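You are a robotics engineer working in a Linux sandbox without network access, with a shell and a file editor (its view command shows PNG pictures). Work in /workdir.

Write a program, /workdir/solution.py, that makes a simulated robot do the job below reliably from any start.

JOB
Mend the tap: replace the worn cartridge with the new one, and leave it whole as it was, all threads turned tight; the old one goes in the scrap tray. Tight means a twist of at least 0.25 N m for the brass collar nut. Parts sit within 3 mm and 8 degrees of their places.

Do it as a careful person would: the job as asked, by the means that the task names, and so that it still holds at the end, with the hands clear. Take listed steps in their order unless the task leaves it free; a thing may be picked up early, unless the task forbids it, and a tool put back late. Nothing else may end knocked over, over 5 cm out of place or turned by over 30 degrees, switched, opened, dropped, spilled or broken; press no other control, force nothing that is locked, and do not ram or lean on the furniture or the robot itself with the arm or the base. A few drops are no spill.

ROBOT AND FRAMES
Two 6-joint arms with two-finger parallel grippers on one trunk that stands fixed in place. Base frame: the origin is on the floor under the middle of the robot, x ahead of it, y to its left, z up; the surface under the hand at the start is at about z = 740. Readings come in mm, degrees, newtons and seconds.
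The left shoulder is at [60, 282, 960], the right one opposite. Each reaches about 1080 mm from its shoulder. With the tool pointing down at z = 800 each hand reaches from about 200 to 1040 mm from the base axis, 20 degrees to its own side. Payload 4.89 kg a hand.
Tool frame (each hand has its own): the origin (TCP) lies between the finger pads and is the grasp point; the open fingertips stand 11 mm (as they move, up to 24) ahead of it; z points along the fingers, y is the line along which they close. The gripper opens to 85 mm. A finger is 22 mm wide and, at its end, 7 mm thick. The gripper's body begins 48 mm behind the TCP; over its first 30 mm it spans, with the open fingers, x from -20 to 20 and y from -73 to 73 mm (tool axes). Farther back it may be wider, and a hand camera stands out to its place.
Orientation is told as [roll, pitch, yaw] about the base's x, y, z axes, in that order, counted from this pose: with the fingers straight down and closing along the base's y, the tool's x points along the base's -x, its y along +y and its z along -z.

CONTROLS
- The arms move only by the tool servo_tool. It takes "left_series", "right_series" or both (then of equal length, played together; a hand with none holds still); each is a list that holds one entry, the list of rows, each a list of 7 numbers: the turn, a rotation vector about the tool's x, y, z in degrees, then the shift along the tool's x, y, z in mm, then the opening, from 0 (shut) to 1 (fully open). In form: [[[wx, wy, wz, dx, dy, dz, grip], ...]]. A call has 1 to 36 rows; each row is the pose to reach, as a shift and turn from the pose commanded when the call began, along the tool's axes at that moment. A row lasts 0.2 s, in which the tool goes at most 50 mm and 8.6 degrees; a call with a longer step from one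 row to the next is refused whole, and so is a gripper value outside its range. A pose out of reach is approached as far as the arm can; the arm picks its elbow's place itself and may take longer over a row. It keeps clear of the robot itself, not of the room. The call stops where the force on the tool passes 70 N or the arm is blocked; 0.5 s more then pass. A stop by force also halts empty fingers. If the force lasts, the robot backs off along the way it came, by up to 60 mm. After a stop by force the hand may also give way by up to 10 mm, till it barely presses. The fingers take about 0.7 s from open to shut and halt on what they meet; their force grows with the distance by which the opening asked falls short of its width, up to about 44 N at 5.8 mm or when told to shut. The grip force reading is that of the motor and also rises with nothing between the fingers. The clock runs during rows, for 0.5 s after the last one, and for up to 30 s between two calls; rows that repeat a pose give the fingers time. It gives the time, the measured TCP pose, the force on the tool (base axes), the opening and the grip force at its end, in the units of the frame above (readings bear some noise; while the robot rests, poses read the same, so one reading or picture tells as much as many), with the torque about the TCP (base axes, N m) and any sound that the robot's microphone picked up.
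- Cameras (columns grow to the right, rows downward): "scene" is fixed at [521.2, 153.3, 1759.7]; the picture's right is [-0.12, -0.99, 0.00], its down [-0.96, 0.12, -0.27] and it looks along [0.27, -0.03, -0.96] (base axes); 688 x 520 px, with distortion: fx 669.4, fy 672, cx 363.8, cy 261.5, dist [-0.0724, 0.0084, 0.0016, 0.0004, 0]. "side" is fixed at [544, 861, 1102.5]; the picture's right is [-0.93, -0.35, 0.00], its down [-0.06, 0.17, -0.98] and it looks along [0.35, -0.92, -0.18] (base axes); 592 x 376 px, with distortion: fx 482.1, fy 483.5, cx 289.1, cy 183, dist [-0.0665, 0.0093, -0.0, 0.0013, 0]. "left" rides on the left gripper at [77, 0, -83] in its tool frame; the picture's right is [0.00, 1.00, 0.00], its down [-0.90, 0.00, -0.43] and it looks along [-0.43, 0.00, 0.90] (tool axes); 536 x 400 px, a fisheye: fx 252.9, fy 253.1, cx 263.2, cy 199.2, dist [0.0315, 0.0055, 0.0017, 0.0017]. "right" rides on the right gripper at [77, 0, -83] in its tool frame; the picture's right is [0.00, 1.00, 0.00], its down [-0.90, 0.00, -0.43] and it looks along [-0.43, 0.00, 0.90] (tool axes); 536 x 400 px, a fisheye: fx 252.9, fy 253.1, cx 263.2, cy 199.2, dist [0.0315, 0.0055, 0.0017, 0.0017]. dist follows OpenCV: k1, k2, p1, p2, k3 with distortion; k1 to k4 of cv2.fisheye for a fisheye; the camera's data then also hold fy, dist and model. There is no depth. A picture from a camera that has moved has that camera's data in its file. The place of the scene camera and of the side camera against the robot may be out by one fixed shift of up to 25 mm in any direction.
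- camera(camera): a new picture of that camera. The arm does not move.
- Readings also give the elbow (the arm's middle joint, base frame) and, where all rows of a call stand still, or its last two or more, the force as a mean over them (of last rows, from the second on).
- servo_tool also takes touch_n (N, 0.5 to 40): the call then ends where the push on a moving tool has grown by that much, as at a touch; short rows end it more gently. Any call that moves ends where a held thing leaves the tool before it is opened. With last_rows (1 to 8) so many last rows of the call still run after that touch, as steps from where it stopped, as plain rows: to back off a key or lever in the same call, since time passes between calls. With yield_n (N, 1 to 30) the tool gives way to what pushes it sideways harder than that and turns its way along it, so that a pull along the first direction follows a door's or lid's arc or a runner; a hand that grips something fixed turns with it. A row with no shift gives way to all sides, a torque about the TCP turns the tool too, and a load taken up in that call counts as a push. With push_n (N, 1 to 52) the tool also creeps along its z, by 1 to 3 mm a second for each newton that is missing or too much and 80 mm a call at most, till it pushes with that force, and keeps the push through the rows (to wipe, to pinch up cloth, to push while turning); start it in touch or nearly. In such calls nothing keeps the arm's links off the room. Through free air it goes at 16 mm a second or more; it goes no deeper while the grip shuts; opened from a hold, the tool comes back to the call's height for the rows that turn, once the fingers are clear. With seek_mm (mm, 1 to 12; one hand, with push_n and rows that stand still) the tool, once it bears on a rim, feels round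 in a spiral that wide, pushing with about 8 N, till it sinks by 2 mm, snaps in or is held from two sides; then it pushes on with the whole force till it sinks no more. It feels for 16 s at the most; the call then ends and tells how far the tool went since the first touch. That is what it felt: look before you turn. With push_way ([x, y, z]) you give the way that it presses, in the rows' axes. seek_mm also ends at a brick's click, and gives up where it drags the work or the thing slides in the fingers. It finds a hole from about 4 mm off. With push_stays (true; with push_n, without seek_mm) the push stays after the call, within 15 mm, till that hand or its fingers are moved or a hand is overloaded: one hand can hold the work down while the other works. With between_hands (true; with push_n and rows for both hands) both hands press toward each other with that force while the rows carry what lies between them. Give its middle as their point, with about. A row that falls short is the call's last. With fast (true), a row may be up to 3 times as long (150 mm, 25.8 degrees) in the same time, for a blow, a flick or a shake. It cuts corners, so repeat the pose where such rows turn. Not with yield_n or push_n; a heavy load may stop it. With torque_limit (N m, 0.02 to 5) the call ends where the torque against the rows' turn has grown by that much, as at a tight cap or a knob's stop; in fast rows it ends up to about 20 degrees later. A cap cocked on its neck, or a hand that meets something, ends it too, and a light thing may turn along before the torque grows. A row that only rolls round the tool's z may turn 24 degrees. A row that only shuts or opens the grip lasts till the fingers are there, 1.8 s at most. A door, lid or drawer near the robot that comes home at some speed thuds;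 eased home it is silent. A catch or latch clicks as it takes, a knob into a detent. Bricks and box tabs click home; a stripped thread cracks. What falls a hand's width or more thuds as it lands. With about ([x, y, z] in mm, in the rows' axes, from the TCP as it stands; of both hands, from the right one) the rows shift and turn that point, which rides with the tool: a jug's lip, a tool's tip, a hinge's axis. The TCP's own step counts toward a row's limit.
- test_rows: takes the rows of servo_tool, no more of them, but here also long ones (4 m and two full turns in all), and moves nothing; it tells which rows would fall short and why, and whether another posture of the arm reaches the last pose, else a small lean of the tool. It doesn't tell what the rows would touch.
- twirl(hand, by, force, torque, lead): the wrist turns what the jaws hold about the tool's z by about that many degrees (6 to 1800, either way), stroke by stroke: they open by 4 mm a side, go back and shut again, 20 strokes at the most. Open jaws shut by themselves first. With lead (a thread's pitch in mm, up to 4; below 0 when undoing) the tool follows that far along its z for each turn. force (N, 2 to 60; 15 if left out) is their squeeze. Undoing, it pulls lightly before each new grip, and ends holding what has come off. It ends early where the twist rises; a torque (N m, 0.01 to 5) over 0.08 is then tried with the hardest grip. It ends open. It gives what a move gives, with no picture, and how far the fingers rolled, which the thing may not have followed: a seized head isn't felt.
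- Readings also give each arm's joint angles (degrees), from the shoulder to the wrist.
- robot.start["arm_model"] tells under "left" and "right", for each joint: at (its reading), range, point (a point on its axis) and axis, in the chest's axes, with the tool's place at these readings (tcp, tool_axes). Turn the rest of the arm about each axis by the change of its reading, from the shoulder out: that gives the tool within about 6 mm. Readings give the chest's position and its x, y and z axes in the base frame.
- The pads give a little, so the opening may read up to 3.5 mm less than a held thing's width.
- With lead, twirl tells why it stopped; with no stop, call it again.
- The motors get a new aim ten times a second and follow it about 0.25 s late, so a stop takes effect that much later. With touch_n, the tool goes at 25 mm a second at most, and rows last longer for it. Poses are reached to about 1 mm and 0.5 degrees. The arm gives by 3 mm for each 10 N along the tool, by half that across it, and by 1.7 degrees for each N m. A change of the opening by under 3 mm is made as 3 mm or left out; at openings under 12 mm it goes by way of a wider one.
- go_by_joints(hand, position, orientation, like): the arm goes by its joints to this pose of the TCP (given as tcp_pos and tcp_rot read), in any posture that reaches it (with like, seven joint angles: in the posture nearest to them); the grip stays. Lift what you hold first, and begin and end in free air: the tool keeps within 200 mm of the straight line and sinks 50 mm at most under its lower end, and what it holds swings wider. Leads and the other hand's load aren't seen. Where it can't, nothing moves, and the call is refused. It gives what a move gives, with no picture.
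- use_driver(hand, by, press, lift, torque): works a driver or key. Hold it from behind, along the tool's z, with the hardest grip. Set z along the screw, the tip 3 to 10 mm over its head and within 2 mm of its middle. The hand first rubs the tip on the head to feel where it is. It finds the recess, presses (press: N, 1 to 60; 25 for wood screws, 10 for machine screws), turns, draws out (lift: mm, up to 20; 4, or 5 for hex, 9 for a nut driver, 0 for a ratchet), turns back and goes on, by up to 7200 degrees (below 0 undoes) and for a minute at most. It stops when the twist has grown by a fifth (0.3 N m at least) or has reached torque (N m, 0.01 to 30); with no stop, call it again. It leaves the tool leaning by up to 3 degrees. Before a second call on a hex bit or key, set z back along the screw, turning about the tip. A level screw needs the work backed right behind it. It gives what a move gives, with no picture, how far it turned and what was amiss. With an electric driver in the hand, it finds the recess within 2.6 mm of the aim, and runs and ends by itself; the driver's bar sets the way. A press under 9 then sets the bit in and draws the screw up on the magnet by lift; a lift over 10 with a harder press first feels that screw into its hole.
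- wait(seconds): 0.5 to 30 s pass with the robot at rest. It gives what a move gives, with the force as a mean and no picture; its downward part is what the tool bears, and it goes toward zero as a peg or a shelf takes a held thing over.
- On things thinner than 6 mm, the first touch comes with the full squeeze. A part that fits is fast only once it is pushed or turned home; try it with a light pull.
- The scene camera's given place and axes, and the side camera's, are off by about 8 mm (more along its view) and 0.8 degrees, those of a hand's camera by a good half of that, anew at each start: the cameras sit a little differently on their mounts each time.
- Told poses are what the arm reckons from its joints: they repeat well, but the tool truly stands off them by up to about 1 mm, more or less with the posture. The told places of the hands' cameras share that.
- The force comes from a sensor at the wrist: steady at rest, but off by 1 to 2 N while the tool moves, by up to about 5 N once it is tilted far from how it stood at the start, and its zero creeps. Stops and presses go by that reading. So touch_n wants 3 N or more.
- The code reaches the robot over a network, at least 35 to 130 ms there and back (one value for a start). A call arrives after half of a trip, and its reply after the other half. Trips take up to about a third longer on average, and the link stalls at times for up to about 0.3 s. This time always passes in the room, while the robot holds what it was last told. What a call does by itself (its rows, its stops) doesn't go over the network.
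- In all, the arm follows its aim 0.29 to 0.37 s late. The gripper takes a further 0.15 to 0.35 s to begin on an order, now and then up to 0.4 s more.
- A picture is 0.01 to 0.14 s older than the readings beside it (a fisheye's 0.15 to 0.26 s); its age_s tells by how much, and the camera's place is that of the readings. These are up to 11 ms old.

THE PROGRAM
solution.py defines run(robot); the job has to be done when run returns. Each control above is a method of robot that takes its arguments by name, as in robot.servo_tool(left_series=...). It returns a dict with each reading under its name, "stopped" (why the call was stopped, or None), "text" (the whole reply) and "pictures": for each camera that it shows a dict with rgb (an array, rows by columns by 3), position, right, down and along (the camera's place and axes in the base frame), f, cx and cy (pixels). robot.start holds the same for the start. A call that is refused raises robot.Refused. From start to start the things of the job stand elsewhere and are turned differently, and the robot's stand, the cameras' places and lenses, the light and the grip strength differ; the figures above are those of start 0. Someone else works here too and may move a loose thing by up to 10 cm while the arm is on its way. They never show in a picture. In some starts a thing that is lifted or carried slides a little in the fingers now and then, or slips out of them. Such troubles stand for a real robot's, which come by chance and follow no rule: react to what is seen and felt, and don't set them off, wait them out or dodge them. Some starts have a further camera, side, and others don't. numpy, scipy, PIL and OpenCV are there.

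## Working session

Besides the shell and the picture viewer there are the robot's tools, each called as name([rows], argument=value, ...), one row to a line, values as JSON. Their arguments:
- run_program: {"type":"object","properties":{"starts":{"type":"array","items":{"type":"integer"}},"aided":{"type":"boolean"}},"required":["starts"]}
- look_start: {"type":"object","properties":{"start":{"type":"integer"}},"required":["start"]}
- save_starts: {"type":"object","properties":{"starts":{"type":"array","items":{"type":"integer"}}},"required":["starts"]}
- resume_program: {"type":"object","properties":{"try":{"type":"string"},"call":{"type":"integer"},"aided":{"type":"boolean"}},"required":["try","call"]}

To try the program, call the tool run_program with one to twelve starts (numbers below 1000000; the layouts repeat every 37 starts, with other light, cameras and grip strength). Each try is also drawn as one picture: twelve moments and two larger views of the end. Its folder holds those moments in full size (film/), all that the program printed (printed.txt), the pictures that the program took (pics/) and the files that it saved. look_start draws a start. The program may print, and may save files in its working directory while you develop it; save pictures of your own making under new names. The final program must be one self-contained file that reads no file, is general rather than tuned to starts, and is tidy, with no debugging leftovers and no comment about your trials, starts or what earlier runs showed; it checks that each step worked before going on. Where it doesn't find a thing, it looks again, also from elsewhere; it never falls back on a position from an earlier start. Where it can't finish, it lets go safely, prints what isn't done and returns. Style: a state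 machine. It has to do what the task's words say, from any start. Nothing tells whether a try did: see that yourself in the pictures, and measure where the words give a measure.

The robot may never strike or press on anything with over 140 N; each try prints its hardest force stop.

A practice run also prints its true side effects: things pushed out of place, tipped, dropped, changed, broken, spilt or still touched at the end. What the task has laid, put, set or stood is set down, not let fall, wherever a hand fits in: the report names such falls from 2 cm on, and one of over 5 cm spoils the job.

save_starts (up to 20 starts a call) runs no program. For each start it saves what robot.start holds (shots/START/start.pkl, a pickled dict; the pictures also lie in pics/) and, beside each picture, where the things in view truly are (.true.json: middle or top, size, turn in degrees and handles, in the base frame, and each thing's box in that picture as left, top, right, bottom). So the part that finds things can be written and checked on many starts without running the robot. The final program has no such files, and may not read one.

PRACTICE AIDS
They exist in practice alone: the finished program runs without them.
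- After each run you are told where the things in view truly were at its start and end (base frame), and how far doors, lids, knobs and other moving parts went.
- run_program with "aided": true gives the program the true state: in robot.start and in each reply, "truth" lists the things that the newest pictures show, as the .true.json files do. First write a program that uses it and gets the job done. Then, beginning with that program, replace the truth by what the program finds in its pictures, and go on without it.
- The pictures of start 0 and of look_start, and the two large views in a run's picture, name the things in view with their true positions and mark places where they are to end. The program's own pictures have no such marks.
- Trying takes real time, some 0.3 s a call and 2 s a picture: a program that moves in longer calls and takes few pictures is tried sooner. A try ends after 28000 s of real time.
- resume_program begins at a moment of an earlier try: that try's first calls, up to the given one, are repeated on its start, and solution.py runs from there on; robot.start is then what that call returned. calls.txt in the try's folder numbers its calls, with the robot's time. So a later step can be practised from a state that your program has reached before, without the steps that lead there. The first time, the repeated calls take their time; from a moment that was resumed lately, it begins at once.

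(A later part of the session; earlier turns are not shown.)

```bash
cd /workdir && sed -n 960,1400p solution.py
```

```text
            arm.go([pinching(part.xy, height, start[5], *tilt) for height, tilt in zip(heights, tilts)])
            arm.feel_down(arm.aim[2] - 24, 4.0, 1.5)
            arm.open_to(width + 4)
        arm.open_to(width + 20)
        arm.move(drawn_back(arm.aim, 70), 15.0)
        return State.CHOOSE

    def pick_up(self):
        """Take the part from the bench.

        A last look tells whether it is still there; every third try goes without, as the hand may hide it.
        """
        arm, part, lie = self.arm, self.part, self.part.lie
        pose = self.plan_grip()
        if self.hindrance(pose) > 600 and self.way_out(self.obstacles(), 35).any():
            return State.DRAG_CLEAR
        self.vain_poses.append(pose)
        opening = arm.opening
        self.approach(pose, lie.height + FINGERTIP + 10 - lie.hold)
        if self.choices % 3:
            seen = match(arm.look(), lie.look, part.xy, 40, 1, BENCH_Z, [part.yaw])
            if seen.score < 0.2 or length(seen.xy - part.xy) > 8:
                return State.CHOOSE
        arm.move(pose, 4.0, touch_n=5)
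        short = length(arm.pose[:3] - pose[:3])
        if short > 9 or not arm.grip(lie.width, 4.0):
            arm.open_to(opening)
            arm.move(drawn_back(pose, 70), 15.0)
            return State.CHOOSE
        self.vain_poses.clear()
        part.place = Place.HAND
        part.measured = part.measured and not part.lean and short < 2.5
        shift = self.way_out(self.tap_obstacles(), 5)
        if shift.any():
            arm.move(arm.aim + np.r_[shift, 2, np.zeros(3)], 5.0, touch_n=15)
        arm.rise(15, 5.0)
        return State.CHOOSE

    def drag_clear(self):
        """Draw a part that the fingers cannot get round into the open, with their tips set on it."""
        arm, part = self.arm, self.part
        arm.opening = 0.0
        pose = min((self.unwound(pinching(xy, part.lie.height, yaw, lean))
                    for xy, yaw, lean in itertools.product(part.top_points(), range(0, 360, 30), LEAN_CHOICES)),
                   key=self.hindrance)
        self.vain_poses.append(pose)
        self.approach(pose, 25)
        arm.move(drawn_back(pose, 12 - part.lie.height), 2.0, touch_n=4)
        shift = self.way_out(self.obstacles(), 35)
        force = min(10.0 * len(self.vain_poses), 30.0)
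        arm.press(force, steps(arm.aim, arm.aim + np.r_[shift, np.zeros(4)], 4.0))
        arm.move(drawn_back(arm.aim, 60), 15.0)
        part.xy = part.xy + shift
        return State.CHOOSE

    def fit(self):
        """Lower the part onto the tap, feeling round if it catches, and push it home."""
        arm, part = self.arm, self.part
        home = self.unwound(pose_at(self.tap.xy, part.home_z + part.upright.hold, self.tap.yaw + part.twist))
        self.carry(home)
        arm.settle()
        shifts = [(0, 0, turn) for turn in ((0, 4, -4) if part is self.lever else (0,))]
        for dx, dy, turn in shifts + [(1.5, 0, 0), (-1.5, 0, 0), (0, 1.5, 0), (0, -1.5, 0), (3, 0, 0), (-3, 0, 0)]:
            arm.move(pose_at(self.tap.xy + turned((dx, dy), home[5]), arm.aim[2], home[5] + turn))
            if arm.feel_down(home[2] - 10, 6.0, 2.5) < home[2] + part.entry:
                break
            arm.rise(4)
        else:
            part.measured = False
            return State.CHOOSE
        if part.push_fit:
            arm.feel_down(min(home[2], arm.aim[2]) - 14, 30.0, 1.5)
        arm.open_to(part.upright.width + 20)
        part.place = Place.TAP
        return State.TIGHTEN if part is self.nut else State.CHECK_SEAT

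    def tighten(self):
        """Run the nut down, if it rests square on its thread, until it takes the torque."""
        arm, part = self.arm, self.part
        foot_z = self.feel_foot()
        if not -2 < foot_z - part.home_z < NUT_THREAD + 2:
            return State.CHOOSE
        self.straddle(foot_z)
        for _ in range(4):
            arm.twirl(by=1800, force=30, lead=NUT_PITCH, torque=NUT_TORQUE)
            if "torque asked for" in arm.stopped:
                return State.CHECK_SEAT
        return State.CHOOSE

    def check_seat(self):
        """The part has to sit as deep as it did at first; press on it until it has snapped in."""
        arm, part = self.arm, self.part
        excess = self.feel_foot() - part.home_z
        for _ in range(2):
            loose = part.snaps and "snap" not in "".join(arm.sounds[-1:])
            if part.push_fit and -2 < excess < part.entry and (excess > 0.7 or loose):
                arm.press(PUSH, [arm.aim] * 14)
                excess = self.feel_foot() - part.home_z
        return self.step_done() if abs(excess) < 1.5 else State.CHOOSE

    def recover(self):
        """Work out whether a part that slipped still hangs in the fingers, is back on the tap or has fallen."""
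        arm, part = self.arm, self.part
        aloft = length(arm.pose[:2] - self.tap.xy) > 30 and arm.pose[2] > BENCH_Z + part.lie.hold + 35
        if part.place is Place.HAND and aloft and arm.grip(30.0, 27.0):
            part.measured = False
            return State.LAY_DOWN
        part.place, part.xy, part.tumbled = Place.BENCH, arm.pose[:2], True
        arm.open_to(part.upright.width + 20)
        if arm is self.fitter and length(part.xy - self.tap.xy) < 250 and self.feel_foot() > part.home_z - MISSING:
            part.place = Place.TAP
            if self.goal is Place.TAP:
                return State.TIGHTEN if part is self.nut else State.CHECK_SEAT
        return State.CHOOSE

    def let_go(self):
        if self.arm.held_width:
            self.lay_down()
        return State.WITHDRAW

    def withdraw(self):
        self.arm.open_to(max(self.arm.opening, self.part.lie.width + 10))
        self.arm.park()
        return State.END

    # ------------------------------------------------------------------------ choosing

    def step_done(self):
        self.plan.pop(0)
        self.choices, self.laid_for_swing = 0, None
        self.arm.sounds.clear()
        return State.CHOOSE

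    def lies_for_swing(self):
        """Whether the fallen part lies as it was put to be stood up."""
        part, laid = self.part, self.laid_for_swing
        return laid is not None and length(part.xy - laid.xy) < 30 and abs(wrap(part.yaw - laid.yaw, 180)) < 12

    def use(self, arm):
        if arm is not self.arm:
            self.arm.park()
            self.arm = arm
        return arm

    def user(self):
        """The arm that is to take the part in turn to its goal."""
        return self.scrapper if self.goal is Place.TRAY else self.fitter

    def picker(self, xy):
        """The arm that takes the part from a place on the bench: the one that needs it, if it reaches."""
        over = pose_at(xy, BENCH_Z + self.part.upright.height + FINGERTIP + 10)
        if self.user().spare_reach(over) > 0:
            return self.user()
        return max(self.arms, key=lambda arm: arm.spare_reach(over))

    def tray_pose(self, arm):
        """The pose, leaning no more than the reach asks for, that sets the worn cartridge in the tray."""
        yaw, lie = arm.azimuth(self.tray.xy), self.worn.lie
        far = arm.spare_reach(pose_at(self.tray.xy, BENCH_Z + lie.hold + 45)) < 0
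        xy = self.tray.xy - 15 * (far or lie is not self.worn.upright) * heading(yaw)
        for lean in range(0, 31, 2):
            pose = drawn_back(pose_at(xy, BENCH_Z + 4 + 17.5 * heading(lean)[1], yaw, lean), lie.hold)
            if arm.spare_reach(at_height(pose, pose[2] + 35)) > 0:
                break
        return pose

    def unwound(self, pose):
        """The same pose, as nearly as the wrist allows, with the yaw at which that is least wound."""
        ahead = self.arm.azimuth(pose[:2])
        return np.r_[pose[:5], ahead + np.clip(wrap(pose[5] - ahead), -168, 168)]

    def tap_obstacles(self):
        """Body, stem and spout."""
        tap = self.tap.xy
        return [Obstacle(tap, tap, 29, 120), Obstacle(tap, tap, 8, 138),
                Obstacle(tap, tap - 108 * heading(self.tap.yaw), 15, 66, 30)]

    def obstacles(self):
        """The tap, the tray's rim, the sloping leaflet and the other loose parts."""
        found = self.tap_obstacles()
        corners = self.tray.xy + turned([(70, 55), (-70, 55), (-70, -55), (70, -55)], self.tray.yaw)
        found += [Obstacle(corners[k - 1], corners[k], 3, 24) for k in range(4)]
        if self.leaflet.score > 0.7:
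            found += [Obstacle(*self.leaflet.xy + turned([(x, -200), (x, 200)], self.leaflet.yaw), 20, 1.3 * x)
                      for x in range(20, 221, 40)]
        return found + [Obstacle(*part.spine()[[0, -1]], part.radius, part.lie.height + 5)
                        for part in self.other_loose_parts()]

    def other_loose_parts(self):
        return [part for part in self.parts if part.place in (Place.BENCH, Place.TRAY) and part is not self.part]

    def rate_spots(self, arms, wanted):
        """A grid of spots, the bare bench round each, and what speaks against it for a part that wants room."""
        places = grid(self.tap.xy, 700, 5, BENCH_Z)
        xy = places[..., :2]
        bare = cv2.medianBlur((self.scene.colour_at("bench", places) > 0.5).astype(np.uint8), 3)
        room = bare = 5 * cv2.distanceTransform(bare, cv2.DIST_L2, 5)
        taken = [(self.tap.xy, 110), (self.tray.xy, 130)] + self.taken_spots
        taken += [(part.xy, part.extent + 25) for part in self.parts if part.place is Place.BENCH]
        for centre, radius in taken:
            room = np.minimum(room, length(xy - centre) - radius)
        cost = length(xy - self.tap.xy) + 20 * lack(room, wanted) + 80 * lack(room, 50)
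        for arm in arms:
            away = length(xy - arm.pivot[:2])
            cost += 5 * lack(190, abs(away - 620)) + 100 * lack(940 - away, wanted)
        return xy, bare, cost

    def bare_spot(self):
        """A spot and yaw for the part near the tap, in reach of this arm and of the one that needs it next."""
        xy, _, cost = self.rate_spots([self.arm, self.user()], 75)
        return xy[np.unravel_index(cost.argmin(), cost.shape)], self.tap.yaw

    def swing_spot(self):
        """A spot and yaw for the fallen part at which the wrist has room to swing across the arm."""
        arm = self.arm
        xy, bare, cost = self.rate_spots([arm], 120)
        outward = (xy - arm.pivot[:2]) / (length(xy - arm.pivot[:2])[..., None] + 1)
        ways = -arm.mirror * np.array(SWING_WAYS)
        costs = np.array([cost, cost + 100, cost + 100])
        for (number, way), aside in itertools.product(enumerate(ways), range(-260, 261, 65)):
            wrist = xy + aside * turned(outward, way)
            costs[number] += 2 * lack(sample(bare, (wrist - xy[0, 0]) / 5), 80)
            costs[number] += 20 * lack(length(wrist - arm.rest[:2] * [1, -1]), 300)
            costs[number] += 200 * lack(850, length(wrist - arm.pivot[:2]))
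            costs[number] += sum(lack(thing.beside(wrist), 100) * min(thing.top, 100) / 2 for thing in self.obstacles())
        number, row, column = np.unravel_index(costs.argmin(), costs.shape)
        spot_yaw = arm.azimuth(xy[row, column]) + ways[number]
        return xy[row, column], spot_yaw + 90 * arm.mirror * bool(self.part.lie.swing.roll)

    def room(self, pose):
        """The least distance of hand and wrist from the obstacles on their way into a pose."""
        hand = hand_points(self.arm.opening) @ tool_axes(pose).T
        way_in = np.vstack([hand + drawn_back(pose, back)[:3] for back in (0, 12, 24, 40, 70)])
        wrist = self.arm.wrist(pose)
        return min(min(thing.distance(way_in), thing.distance(wrist) - 70) for thing in self.obstacles())

    def hindrance(self, pose):
        """What speaks against a pose: too little room or reach, a wound or leaning wrist, a vain try of it."""
        room, wound = self.room(pose), abs(pose[5] - self.arm.azimuth(pose[:2]))
        tries = sum(length(pose[:3] - vain[:3]) < 10 and length(pose[3:] - vain[3:]) < 25 for vain in self.vain_poses)
        return (20 * lack(room, 10) + 200 * lack(room, 3) + 200 * lack(self.arm.spare_reach(pose), 0)
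                + winding_cost(wound) + (150 + abs(pose[4])) * bool(pose[4]) + 350 * tries)

    def plan_grip(self):
        """Choose twist, lean and opening of the hand: clear of all else, in reach, and as plain as may be."""
        arm, part = self.arm, self.part

        def adopt(choice):
            part.twist, part.lean, arm.opening = choice
            return self.unwound(part.grip_pose(part.xy, part.yaw))

        def cost(choice):
            hindrance = self.hindrance(adopt(choice))
            wound_at_tap = abs(wrap(self.tap.yaw + part.twist - self.fitter.azimuth(self.tap.xy)))
            return hindrance + winding_cost(wound_at_tap) * part.measured + abs(wrap(part.twist)) / 4 - arm.opening

        openings = part.lie.width + 22, part.lie.width + 12
        return adopt(min(itertools.product(part.lie.twists, LEAN_CHOICES, openings), key=cost))

    def way_out(self, obstacles, margin):
        """The shortest level shift that takes the part that far clear of the obstacles, or as far as it can."""
        def room(shift):
            return min(thing.beside(self.part.spine() + shift).min() for thing in obstacles) - self.part.radius

        def worth(shift):
            rooms = [room(share * shift) for share in np.linspace(0, 1, 5)]
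            return min(rooms[-1], margin) + 3 * min(0, min(rooms) - min(rooms[0], 0) + 1)

        if room(np.zeros(2)) >= margin:
            return np.zeros(2)
        return max((distance * heading(yaw) for distance in range(0, 100, 10) for yaw in range(0, 360, 15)), key=worth)

    # ------------------------------------------------------------------------ handling

    def feel_foot(self):
        """Touch the top of the part on the tap, again if the result is unforeseen; gives the height of its foot."""
        arm, part = self.arm, self.part
        above = part.upright.height + FINGERTIP
        arm.travel(pose_at(self.tap.xy, TRAVEL_Z + 10 * (part is self.new), self.tap.yaw))
        arm.settle()
        arm.open_to(part.feeler)
        heights = [BENCH_Z + part.seat]
        while len(heights) < 4:
            heights.append(arm.feel_down(heights[0] + above - 7) - above)
            arm.rise(4)
            if abs(heights[-1] - heights[-2]) < 1.2:
                break
            arm.settle()
        return heights[-1]

    def straddle(self, foot_z):
        """Bring the open fingers from the top of the part on the tap down to either side of it."""
        arm, lie = self.arm, self.part.upright
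        arm.open_to(lie.width + 20)
        arm.feel_down(foot_z + lie.hold, 8.0, 5.0)

    def unscrew(self):
        """Turn the gripped nut back under a light pull until it comes away; tells whether it did."""
        arm, z, width = self.arm, self.arm.aim[2], self.nut.upright.width
        middle = arm.azimuth(self.tap.xy)
        for _ in range(8):
            z += NUT_PITCH * (middle + STROKE / 2 - arm.aim[5]) / 360
            arm.move(pose_at(self.tap.xy, z + 2, middle + STROKE / 2), turn=20.0, torque_limit=2.5)
            if arm.move(at_height(arm.aim, z + 10), 2.0, touch_n=12):
                return True
            arm.open_to(width + 12)
            arm.move(pose_at(self.tap.xy, z, middle - STROKE / 2), turn=20.0)
            if not arm.grip(width):
                break
        return False

    def approach(self, pose, gap):
        """Come down from the travel height, at the last along the fingers, to that far short of a pose."""
        arm = self.arm
        entry = arm.nearest(drawn_back(pose, 70))
        arm.travel(at_height(entry, TRAVEL_Z))
        arm.settle()
        arm.go(steps(arm.aim, entry, 5.0), touch_n=10)
        arm.go(steps(entry, arm.nearest(drawn_back(pose, gap)), 5.0), touch_n=10)

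    def carry(self, goal):
        """Take the held part over a pose, no higher than it has to go over the tap and the things on the bench."""
        arm, part = self.arm, self.part
        low = BENCH_Z + 85 + part.lie.hold + abs(part.lean)

        def raised(pose):
            clear = length(pose[:2] - self.tap.xy) - part.extent - 55
            return arm.nearest(at_height(pose, min(max(TRAVEL_Z - clear, low), TRAVEL_Z)))

        start, end = raised(arm.aim), raised(goal)
        arm.go(steps(arm.aim, start, 20.0) + [start] + [raised(pose) for pose in steps(start, end, 20.0)])

    def set_down(self, pose):
        """Lower the held part until it rests, and let go if that is at about this pose; tells whether it was."""
        arm, part = self.arm, self.part
        if not arm.move(arm.nearest(at_height(pose, pose[2] + 21)), 5.0, touch_n=6):
            return False
        arm.feel_down(pose[2] - 10, 4.0)
        arm.open_to(part.lie.width + 20)
        part.place = Place.BENCH
        arm.move(arm.nearest(drawn_back(arm.aim, 35)))
        return True

    # ------------------------------------------------------------------------ finding

    def look_over_bench(self):
        for arm in self.arms:
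            arm.park()
        return View(self.robot.camera(camera="scene")["pictures"]["scene"])

    def find_tray(self):
        """Look at the tray, past what the hand holds; if it has gone, look over the whole bench for it."""
        arm = self.arm
        for _ in range(3):
            view = arm.look_down_at(self.tray.xy + 110 * heading(arm.azimuth(self.tray.xy) + 90))
            seen = match(view, TRAY_LOOK, self.tray.xy, 160, 3, BENCH_Z)
            if seen.score > 0.55:
                self.tray = seen
                return
            scene = self.look_over_bench()
            scene.position = self.scene.position
            self.tray = match(scene, TRAY_LOOK, self.tap.xy, 700, 6, BENCH_Z)
        raise Stuck("the scrap tray is not to be found")

    def in_tray(self, view):
        """Whether the view shows the tray round the part."""
        tray = match(view, TRAY_LOOK, self.tray.xy, 110, 3, BENCH_Z)
        return tray.score > 0.55 and np.all(abs(turned(self.part.xy - tray.xy, -tray.yaw)) < [58, 43])

    def likely_places(self):
        """Where to look for the part: where it was, where the bench has changed, round the tap, and past glare."""
        yield self.part.xy
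        scene = self.look_over_bench()
        scene.position = self.scene.position
        places = grid(self.tap.xy, 700, 3, BENCH_Z + 15)
        covered = (self.scene.colour_at("bench", places) > 0.6) & (scene.colour_at("bench", places) < 0.4)
        count, labels = cv2.connectedComponents((cv2.blur(covered.astype(np.float32), (9, 9)) > 0.25).astype(np.uint8))
        blobs = [places[labels == label].mean(axis=0)[:2] for label in range(1, count)]
        unknown = [xy for xy in blobs if all(thing.beside(xy) > 10 for thing in self.standing_things())]
        hints = sorted(unknown, key=lambda xy: length(xy - self.part.xy))
        yield from hints[:6]
        yield from (self.tap.xy + 110 * heading(self.tap.yaw + yaw) for yaw in (-140, -50, 50, 140))
        yield self.tray.xy
        yield from (xy + [0, side] for xy in [self.part.xy] + hints[:2] for side in (-100, 100))
        yield from (self.tap.xy + 260 * heading(self.tap.yaw + yaw) for yaw in (-100, -140, 180, 140, 100))

    def standing_things(self):
        return [thing for thing in self.obstacles() if thing.bottom < 0]

    def look_from_above(self, xy):
        """A view of a place from straight above, or from as near to that as reach and room allow."""
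        arm = self.arm
        poses = [pose_at(xy + CAMERA_ARM * heading(yaw), z, yaw) for z in (TRAVEL_Z, TRAVEL_Z + 150)
                 for yaw in arm.azimuth(xy) + np.array([0, 130, -130])]
        arm.travel(max(poses, key=lambda pose: 10 * min(self.room(arm.nearest(pose)), 20)
                       + min(arm.spare_reach(pose), 0) - pose[2] / 5))
        return arm.look()

    def look_for_part(self, xy):
        """The best sighting of the part about a place, with the way it lies and the view that shows it."""
        found = None
        for _ in range(3):
            self.use(self.picker(xy))
            view = self.look_from_above(xy)
            behind_tap = Obstacle(self.tap.xy, self.tap.xy + 0.6 * (self.tap.xy - view.position[:2]), 29, 0)
            shun = self.standing_things() + [behind_tap]
            sightings = {lie: spot(view, lie.look, xy, 140, BENCH_Z, shun) for lie in self.part.lies}
            sightings[self.part.upright].score += UPRIGHT_FAVOUR
            lie, seen = max(sightings.items(), key=lambda item: item[1].score)
            if found and found[0].score > 0.85 and seen.score < 0.6:
                break
            found = seen, lie, view
            if seen.score < 0.52 or length(seen.xy - xy) < 20:
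                break
            xy = seen.xy
        return found

    def measure(self, view, seen):
        """Sharpen the place and yaw of the upright part, and judge whether they can be trusted."""
        part = self.part
        traced = trace_upright(view, part.edges, seen, BENCH_Z)
        part.xy, trust = traced.xy, 1.0
        if part is self.lever:
            part.yaw = traced.yaw
        if part is self.new:
            lug = lug_sighting(view, part.xy)
            part.yaw, trust = lug.yaw, lug.score
        beside_plate = np.max(abs(turned(part.xy - self.tap.xy, -self.tap.yaw)) - [55, 70]) > part.radius - 3
        part.measured = beside_plate and trust > 0.6 or self.choices > 8

    def trim_camera(self):
        """Trim the camera of the helping arm on the part, seen from three sides."""
        arm, part = self.arm, self.part
        views = [arm.look_down_at(part.xy, arm.azimuth(part.xy) + turn) for turn in (-110, 110, 0)]
        z = BENCH_Z + part.lie.height / 2
        marks = {view: at(spot(view, part.lie.look, part.xy, 30, BENCH_Z).xy, z) for view in views}
        arm.trim, part.xy, _ = fit_trim(marks)


def run(robot):
    Repair(robot).run()
```

run_program(starts=[200,201,202,203,204,205,206,207,208,209,210,211])

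```text
start 200: the program ran to its end; ended at 846 s after 371 calls; force stops 0; side effects: none; picture: runs/039_start200/film.png
truly, at the start (base frame, mm): new cartridge middle [773.0, 236.0, 775.0], turned 121.0 degrees; chrome dome cover middle [880.0, 144.0, 844.0], turned -92.0 degrees; chrome tap lever middle [848.0, 145.0, 875.0], turned -92.0 degrees; scrap tray inside top [821.0, -112.0, 744.0], turned -69.0 degrees
truly, at the end (base frame, mm): new cartridge middle [879.0, 144.0, 841.0], turned -94.0 degrees; chrome dome cover middle [880.0, 144.0, 844.0], turned -94.0 degrees; chrome tap lever middle [849.0, 145.0, 875.0], turned -92.0 degrees; worn cartridge middle [807.0, -99.0, 779.0], turned -125.0 degrees; scrap tray inside top [821.0, -112.0, 744.0], turned -69.0 degrees
The lever slipped out of the fingers.
The new cartridge slipped out of the fingers.
The tap is mended.

start 201: the program ran to its end; ended at 781 s after 356 calls; force stops 0; side effects: none; picture: runs/039_start201/film.png
truly, at the start (base frame, mm): new cartridge middle [803.0, 163.0, 775.0], turned -69.0 degrees; chrome dome cover middle [797.0, 304.0, 844.0], turned -75.0 degrees; chrome tap lever middle [766.0, 296.0, 875.0], turned -75.0 degrees; scrap tray inside top [816.0, -40.0, 744.0], turned -89.0 degrees
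truly, at the end (base frame, mm): new cartridge middle [796.0, 304.0, 841.0], turned -77.0 degrees; chrome dome cover middle [797.0, 304.0, 844.0], turned -76.0 degrees; chrome tap lever middle [766.0, 296.0, 875.0], turned -75.0 degrees; worn cartridge middle [814.0, -37.0, 779.0], turned -120.0 degrees; scrap tray inside top [816.0, -40.0, 744.0], turned -89.0 degrees
The tap is mended.

start 202: the program ran to its end; ended at 815 s after 358 calls; force stops 0; side effects: none; picture: runs/039_start202/film.png
truly, at the start (base frame, mm): new cartridge middle [690.0, 50.0, 775.0], turned -178.0 degrees; chrome dome cover middle [719.0, 192.0, 844.0], turned -80.0 degrees; chrome tap lever middle [688.0, 187.0, 875.0], turned -80.0 degrees; scrap tray inside top [791.0, -97.0, 744.0], turned -68.0 degrees; scrap tray middle [791.0, -97.0, 751.0], turned -68.0 degrees; tap leaflet middle [930.0, 248.0, 873.0], turned -85.0 degrees
truly, at the end (base frame, mm): new cartridge middle [718.0, 192.0, 841.0], turned -82.0 degrees; chrome dome cover middle [719.0, 192.0, 844.0], turned -80.0 degrees; chrome tap lever middle [689.0, 187.0, 875.0], turned -80.0 degrees; worn cartridge middle [789.0, -94.0, 779.0], turned -124.0 degrees; scrap tray inside top [791.0, -97.0, 744.0], turned -68.0 degrees
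The tap is mended.

start 203: the program ran to its end; ended at 737 s after 334 calls; force stops 0; side effects: none; picture: runs/039_start203/film.png
truly, at the start (base frame, mm): new cartridge middle [801.0, 133.0, 775.0], turned -148.0 degrees; chrome dome cover middle [862.0, 276.0, 844.0], turned -84.0 degrees; chrome tap lever middle [831.0, 273.0, 875.0], turned -84.0 degrees; scrap tray inside top [958.0, -52.0, 744.0], turned -63.0 degrees
truly, at the end (base frame, mm): new cartridge middle [861.0, 276.0, 841.0], turned -84.0 degrees; chrome dome cover middle [862.0, 276.0, 844.0], turned -84.0 degrees; chrome tap lever middle [831.0, 273.0, 875.0], turned -84.0 degrees; worn cartridge middle [940.0, -55.0, 779.0], turned -32.0 degrees; scrap tray inside top [958.0, -52.0, 744.0], turned -63.0 degrees
The tap is mended.

start 204: the program ran to its end; ended at 655 s after 285 calls; force stops 0; side effects: none; picture: runs/039_start204/film.png
truly, at the start (base frame, mm): new cartridge middle [644.0, 240.0, 775.0], turned 48.0 degrees; chrome dome cover middle [827.0, 455.0, 844.0], turned -76.0 degrees; chrome tap lever middle [797.0, 447.0, 875.0], turned -76.0 degrees; scrap tray inside top [879.0, 326.0, 744.0], turned 15.0 degrees
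truly, at the end (base frame, mm): new cartridge middle [826.0, 454.0, 841.0], turned -75.0 degrees; chrome dome cover middle [827.0, 455.0, 844.0], turned -76.0 degrees; chrome tap lever middle [797.0, 447.0, 875.0], turned -75.0 degrees; worn cartridge middle [881.0, 329.0, 779.0], turned -96.0 degrees; scrap tray inside top [879.0, 326.0, 744.0], turned 15.0 degrees
The tap is mended.

start 205: the program ran to its end; ended at 711 s after 311 calls; force stops 0; side effects: none; picture: runs/039_start205/film.png
truly, at the start (base frame, mm): new cartridge middle [854.0, 224.0, 775.0], turned -48.0 degrees; chrome dome cover middle [858.0, 348.0, 844.0], turned -81.0 degrees; chrome tap lever middle [827.0, 343.0, 875.0], turned -81.0 degrees; scrap tray inside top [879.0, 54.0, 744.0], turned -74.0 degrees
truly, at the end (base frame, mm): new cartridge middle [857.0, 348.0, 841.0], turned -82.0 degrees; chrome dome cover middle [858.0, 348.0, 844.0], turned -81.0 degrees; chrome tap lever middle [827.0, 343.0, 875.0], turned -81.0 degrees; worn cartridge middle [878.0, 57.0, 779.0], turned -114.0 degrees; scrap tray inside top [879.0, 54.0, 744.0], turned -74.0 degrees
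The new cartridge slipped out of the fingers.
The tap is mended.

start 206: the program ran to its end; ended at 650 s after 289 calls; force stops 0; side effects: none; picture: runs/039_start206/film.png
truly, at the start (base frame, mm): new cartridge middle [816.0, -50.0, 775.0], turned -12.0 degrees; chrome dome cover middle [820.0, 68.0, 844.0], turned -98.0 degrees; chrome tap lever middle [788.0, 72.0, 875.0], turned -98.0 degrees; scrap tray inside top [700.0, -164.0, 744.0], turned 96.0 degrees; scrap tray middle [700.0, -164.0, 751.0], turned 96.0 degrees
truly, at the end (base frame, mm): new cartridge middle [819.0, 68.0, 841.0], turned -99.0 degrees; chrome dome cover middle [820.0, 68.0, 844.0], turned -98.0 degrees; chrome tap lever middle [788.0, 72.0, 875.0], turned -98.0 degrees; worn cartridge middle [701.0, -160.0, 779.0], turned -132.0 degrees; scrap tray inside top [700.0, -164.0, 744.0], turned 96.0 degrees
The tap is mended.

start 207: the program ran to its end; ended at 735 s after 327 calls; force stops 0; side effects: none; picture: runs/039_start207/film.png
truly, at the start (base frame, mm): new cartridge middle [617.0, -168.0, 775.0], turned -5.0 degrees; chrome dome cover middle [799.0, 31.0, 844.0], turned -99.0 degrees; chrome tap lever middle [768.0, 36.0, 875.0], turned -99.0 degrees; scrap tray inside top [806.0, -208.0, 744.0], turned -108.0 degrees
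truly, at the end (base frame, mm): new cartridge middle [798.0, 31.0, 841.0], turned -99.0 degrees; chrome dome cover middle [799.0, 31.0, 844.0], turned -99.0 degrees; chrome tap lever middle [768.0, 36.0, 875.0], turned -100.0 degrees; worn cartridge middle [796.0, -194.0, 779.0], turned -130.0 degrees; scrap tray inside top [806.0, -208.0, 744.0], turned -108.0 degrees
The collar nut slipped out of the fingers.
The new cartridge slipped out of the fingers.
The tap is mended.

start 208: the program ran to its end; ended at 756 s after 346 calls; force stops 0; side effects: none; picture: runs/039_start208/film.png
truly, at the start (base frame, mm): new cartridge middle [828.0, 214.0, 775.0], turned -63.0 degrees; chrome dome cover middle [826.0, 337.0, 844.0], turned -80.0 degrees; chrome tap lever middle [795.0, 331.0, 875.0], turned -80.0 degrees; scrap tray inside top [967.0, 64.0, 744.0], turned -106.0 degrees
truly, at the end (base frame, mm): new cartridge middle [825.0, 336.0, 841.0], turned -81.0 degrees; chrome dome cover middle [826.0, 337.0, 844.0], turned -93.0 degrees; chrome tap lever middle [795.0, 331.0, 875.0], turned -80.0 degrees; worn cartridge middle [950.0, 73.0, 779.0], turned -111.0 degrees; scrap tray inside top [967.0, 64.0, 744.0], turned -106.0 degrees
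The dome cover slipped out of the fingers.
The tap is mended.

start 209: the program ran to its end; ended at 646 s after 289 calls; force stops 0; side effects: none; picture: runs/039_start209/film.png
truly, at the start (base frame, mm): new cartridge middle [865.0, 179.0, 775.0], turned -83.0 degrees; chrome dome cover middle [831.0, 330.0, 844.0], turned -75.0 degrees; chrome tap lever middle [801.0, 322.0, 875.0], turned -75.0 degrees; scrap tray inside top [894.0, -1.0, 744.0], turned -95.0 degrees
truly, at the end (base frame, mm): new cartridge middle [830.0, 329.0, 841.0], turned -77.0 degrees; chrome dome cover middle [831.0, 330.0, 844.0], turned -75.0 degrees; chrome tap lever middle [800.0, 323.0, 875.0], turned -78.0 degrees; worn cartridge middle [879.0, 10.0, 779.0], turned -117.0 degrees; scrap tray inside top [894.0, -1.0, 744.0], turned -95.0 degrees
The tap is mended.

start 210: the program ran to its end; ended at 861 s after 376 calls; force stops 0; side effects: none; picture: runs/039_start210/film.png
truly, at the start (base frame, mm): new cartridge middle [881.0, 63.0, 775.0], turned 34.0 degrees; chrome dome cover middle [899.0, 217.0, 844.0], turned -86.0 degrees; chrome tap lever middle [867.0, 215.0, 875.0], turned -86.0 degrees; scrap tray inside top [701.0, 81.0, 744.0], turned 108.0 degrees; scrap tray middle [701.0, 81.0, 751.0], turned 108.0 degrees
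truly, at the end (base frame, mm): new cartridge middle [898.0, 216.0, 841.0], turned -87.0 degrees; chrome dome cover middle [899.0, 217.0, 844.0], turned -86.0 degrees; chrome tap lever middle [867.0, 215.0, 875.0], turned -87.0 degrees; worn cartridge middle [700.0, 82.0, 779.0], turned -118.0 degrees; scrap tray inside top [701.0, 81.0, 744.0], turned 108.0 degrees
The lever slipped out of the fingers.
The stop ring slipped out of the fingers.
The tap is mended.

start 211: the program ran to its end; ended at 808 s after 371 calls; force stops 0; side effects: none; picture: runs/039_start211/film.png
truly, at the start (base frame, mm): new cartridge middle [822.0, -119.0, 775.0], turned 12.0 degrees; chrome dome cover middle [756.0, 10.0, 844.0], turned -94.0 degrees; chrome tap lever middle [725.0, 12.0, 875.0], turned -94.0 degrees; scrap tray inside top [525.0, -42.0, 744.0], turned -132.0 degrees; scrap tray middle [525.0, -42.0, 751.0], turned -132.0 degrees
truly, at the end (base frame, mm): new cartridge middle [755.0, 9.0, 841.0], turned -94.0 degrees; chrome dome cover middle [756.0, 10.0, 844.0], turned 123.0 degrees; chrome tap lever middle [725.0, 12.0, 875.0], turned -94.0 degrees; worn cartridge middle [524.0, -40.0, 779.0], turned -135.0 degrees; scrap tray inside top [525.0, -42.0, 744.0], turned -132.0 degrees
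The dome cover slipped out of the fingers.
The collar nut slipped out of the fingers.
The tap is mended.
```

View /workdir/runs/039_start211/film.png

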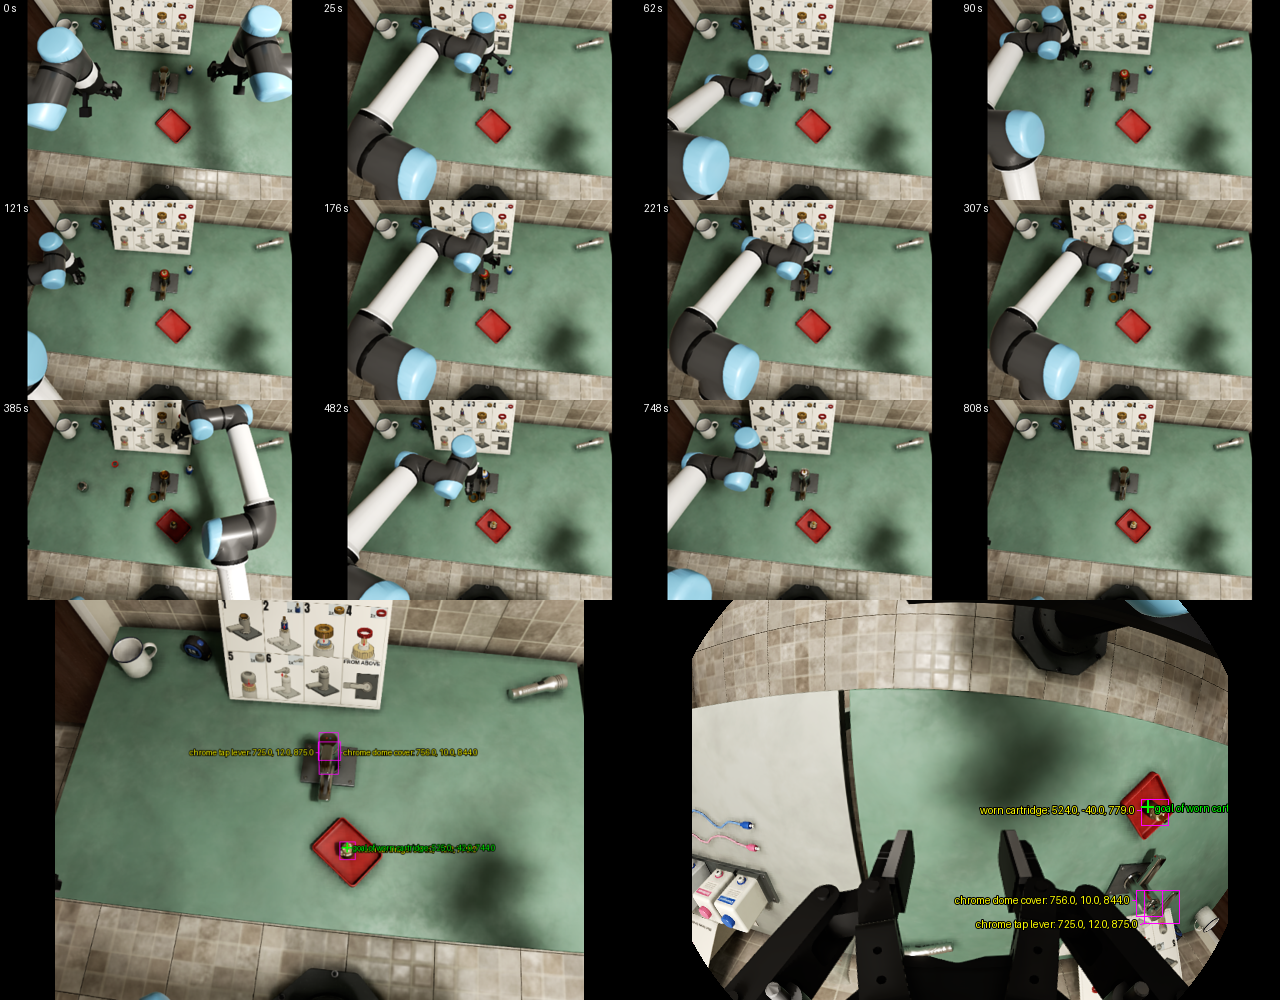

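View /workdir/runs/039_start210/film.png

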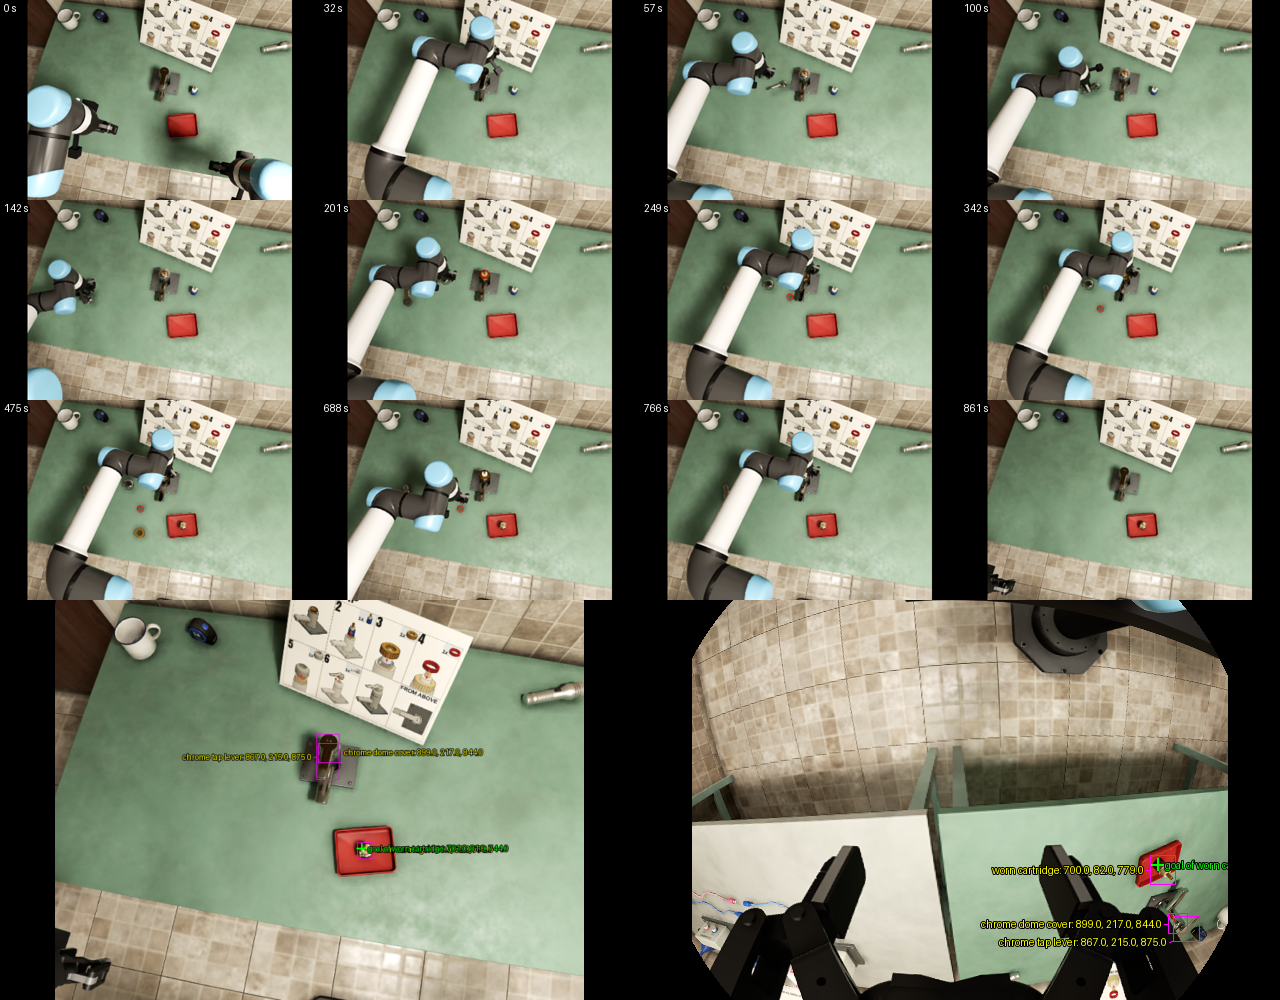

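```bash
cd /workdir && cp solution.py tmp/final_v2.py; ls runs/039_start210 runs/039_start210/pics | head -120; grep -n -i twirl runs/039_start2*/calls.txt | cut -c1-330
```

```text
runs/039_start210:
calls.txt
film
film.png
pics
printed.txt
solution.py

runs/039_start210/pics:
000_left.json
000_left.png
000_right.json
000_right.png
000_scene.json
000_scene.png
000_side.json
000_side.png
004_scene.json
004_scene.png
008_left.json
008_left.png
011_left.json
011_left.png
015_left.json
015_left.png
018_left.json
018_left.png
023_left.json
023_left.png
027_left.json
027_left.png
030_left.json
030_left.png
062_left.json
062_left.png
066_left.json
066_left.png
088_left.json
088_left.png
105_left.json
105_left.png
109_left.json
109_left.png
156_left.json
156_left.png
160_left.json
160_left.png
239_left.json
239_left.png
242_left.json
242_left.png
251_left.json
251_left.png
254_left.json
254_left.png
261_left.json
261_left.png
281_left.json
281_left.png
288_left.json
288_left.png
322_left.json
322_left.png
329_left.json
329_left.png
332_left.json
332_left.png
335_left.json
335_left.png
339_left.json
339_left.png
346_left.json
346_left.png
365_left.json
365_left.png
371_left.json
371_left.png
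391_left.json
391_left.png
397_left.json
397_left.png
runs/039_start200/calls.txt:263:263 609.5 s twirl
runs/039_start200/calls.txt:264:264 633.4 s twirl
runs/039_start201/calls.txt:261:261 574.0 s twirl
runs/039_start201/calls.txt:262:262 597.9 s twirl
runs/039_start202/calls.txt:263:263 596.6 s twirl
runs/039_start202/calls.txt:264:264 620.9 s twirl
runs/039_start203/calls.txt:239:239 531.7 s twirl
runs/039_start203/calls.txt:240:240 555.6 s twirl
runs/039_start204/calls.txt:193:193 451.9 s twirl
runs/039_start204/calls.txt:194:194 477.0 s twirl
runs/039_start205/calls.txt:216:216 495.8 s twirl
runs/039_start205/calls.txt:217:217 519.6 s twirl
runs/039_start206/calls.txt:194:194 440.4 s twirl
runs/039_start206/calls.txt:195:195 464.3 s twirl
runs/039_start207/calls.txt:232:232 523.8 s twirl
runs/039_start207/calls.txt:233:233 548.9 s twirl
runs/039_start208/calls.txt:238:238 522.6 s twirl
runs/039_start208/calls.txt:239:239 546.5 s twirl
runs/039_start209/calls.txt:194:194 444.0 s twirl
runs/039_start209/calls.txt:195:195 467.2 s twirl
runs/039_start210/calls.txt:264:264 616.9 s twirl
runs/039_start210/calls.txt:265:265 640.9 s twirl
runs/039_start211/calls.txt:276:276 599.3 s twirl
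runs/039_start211/calls.txt:277:277 623.1 s twirl
```

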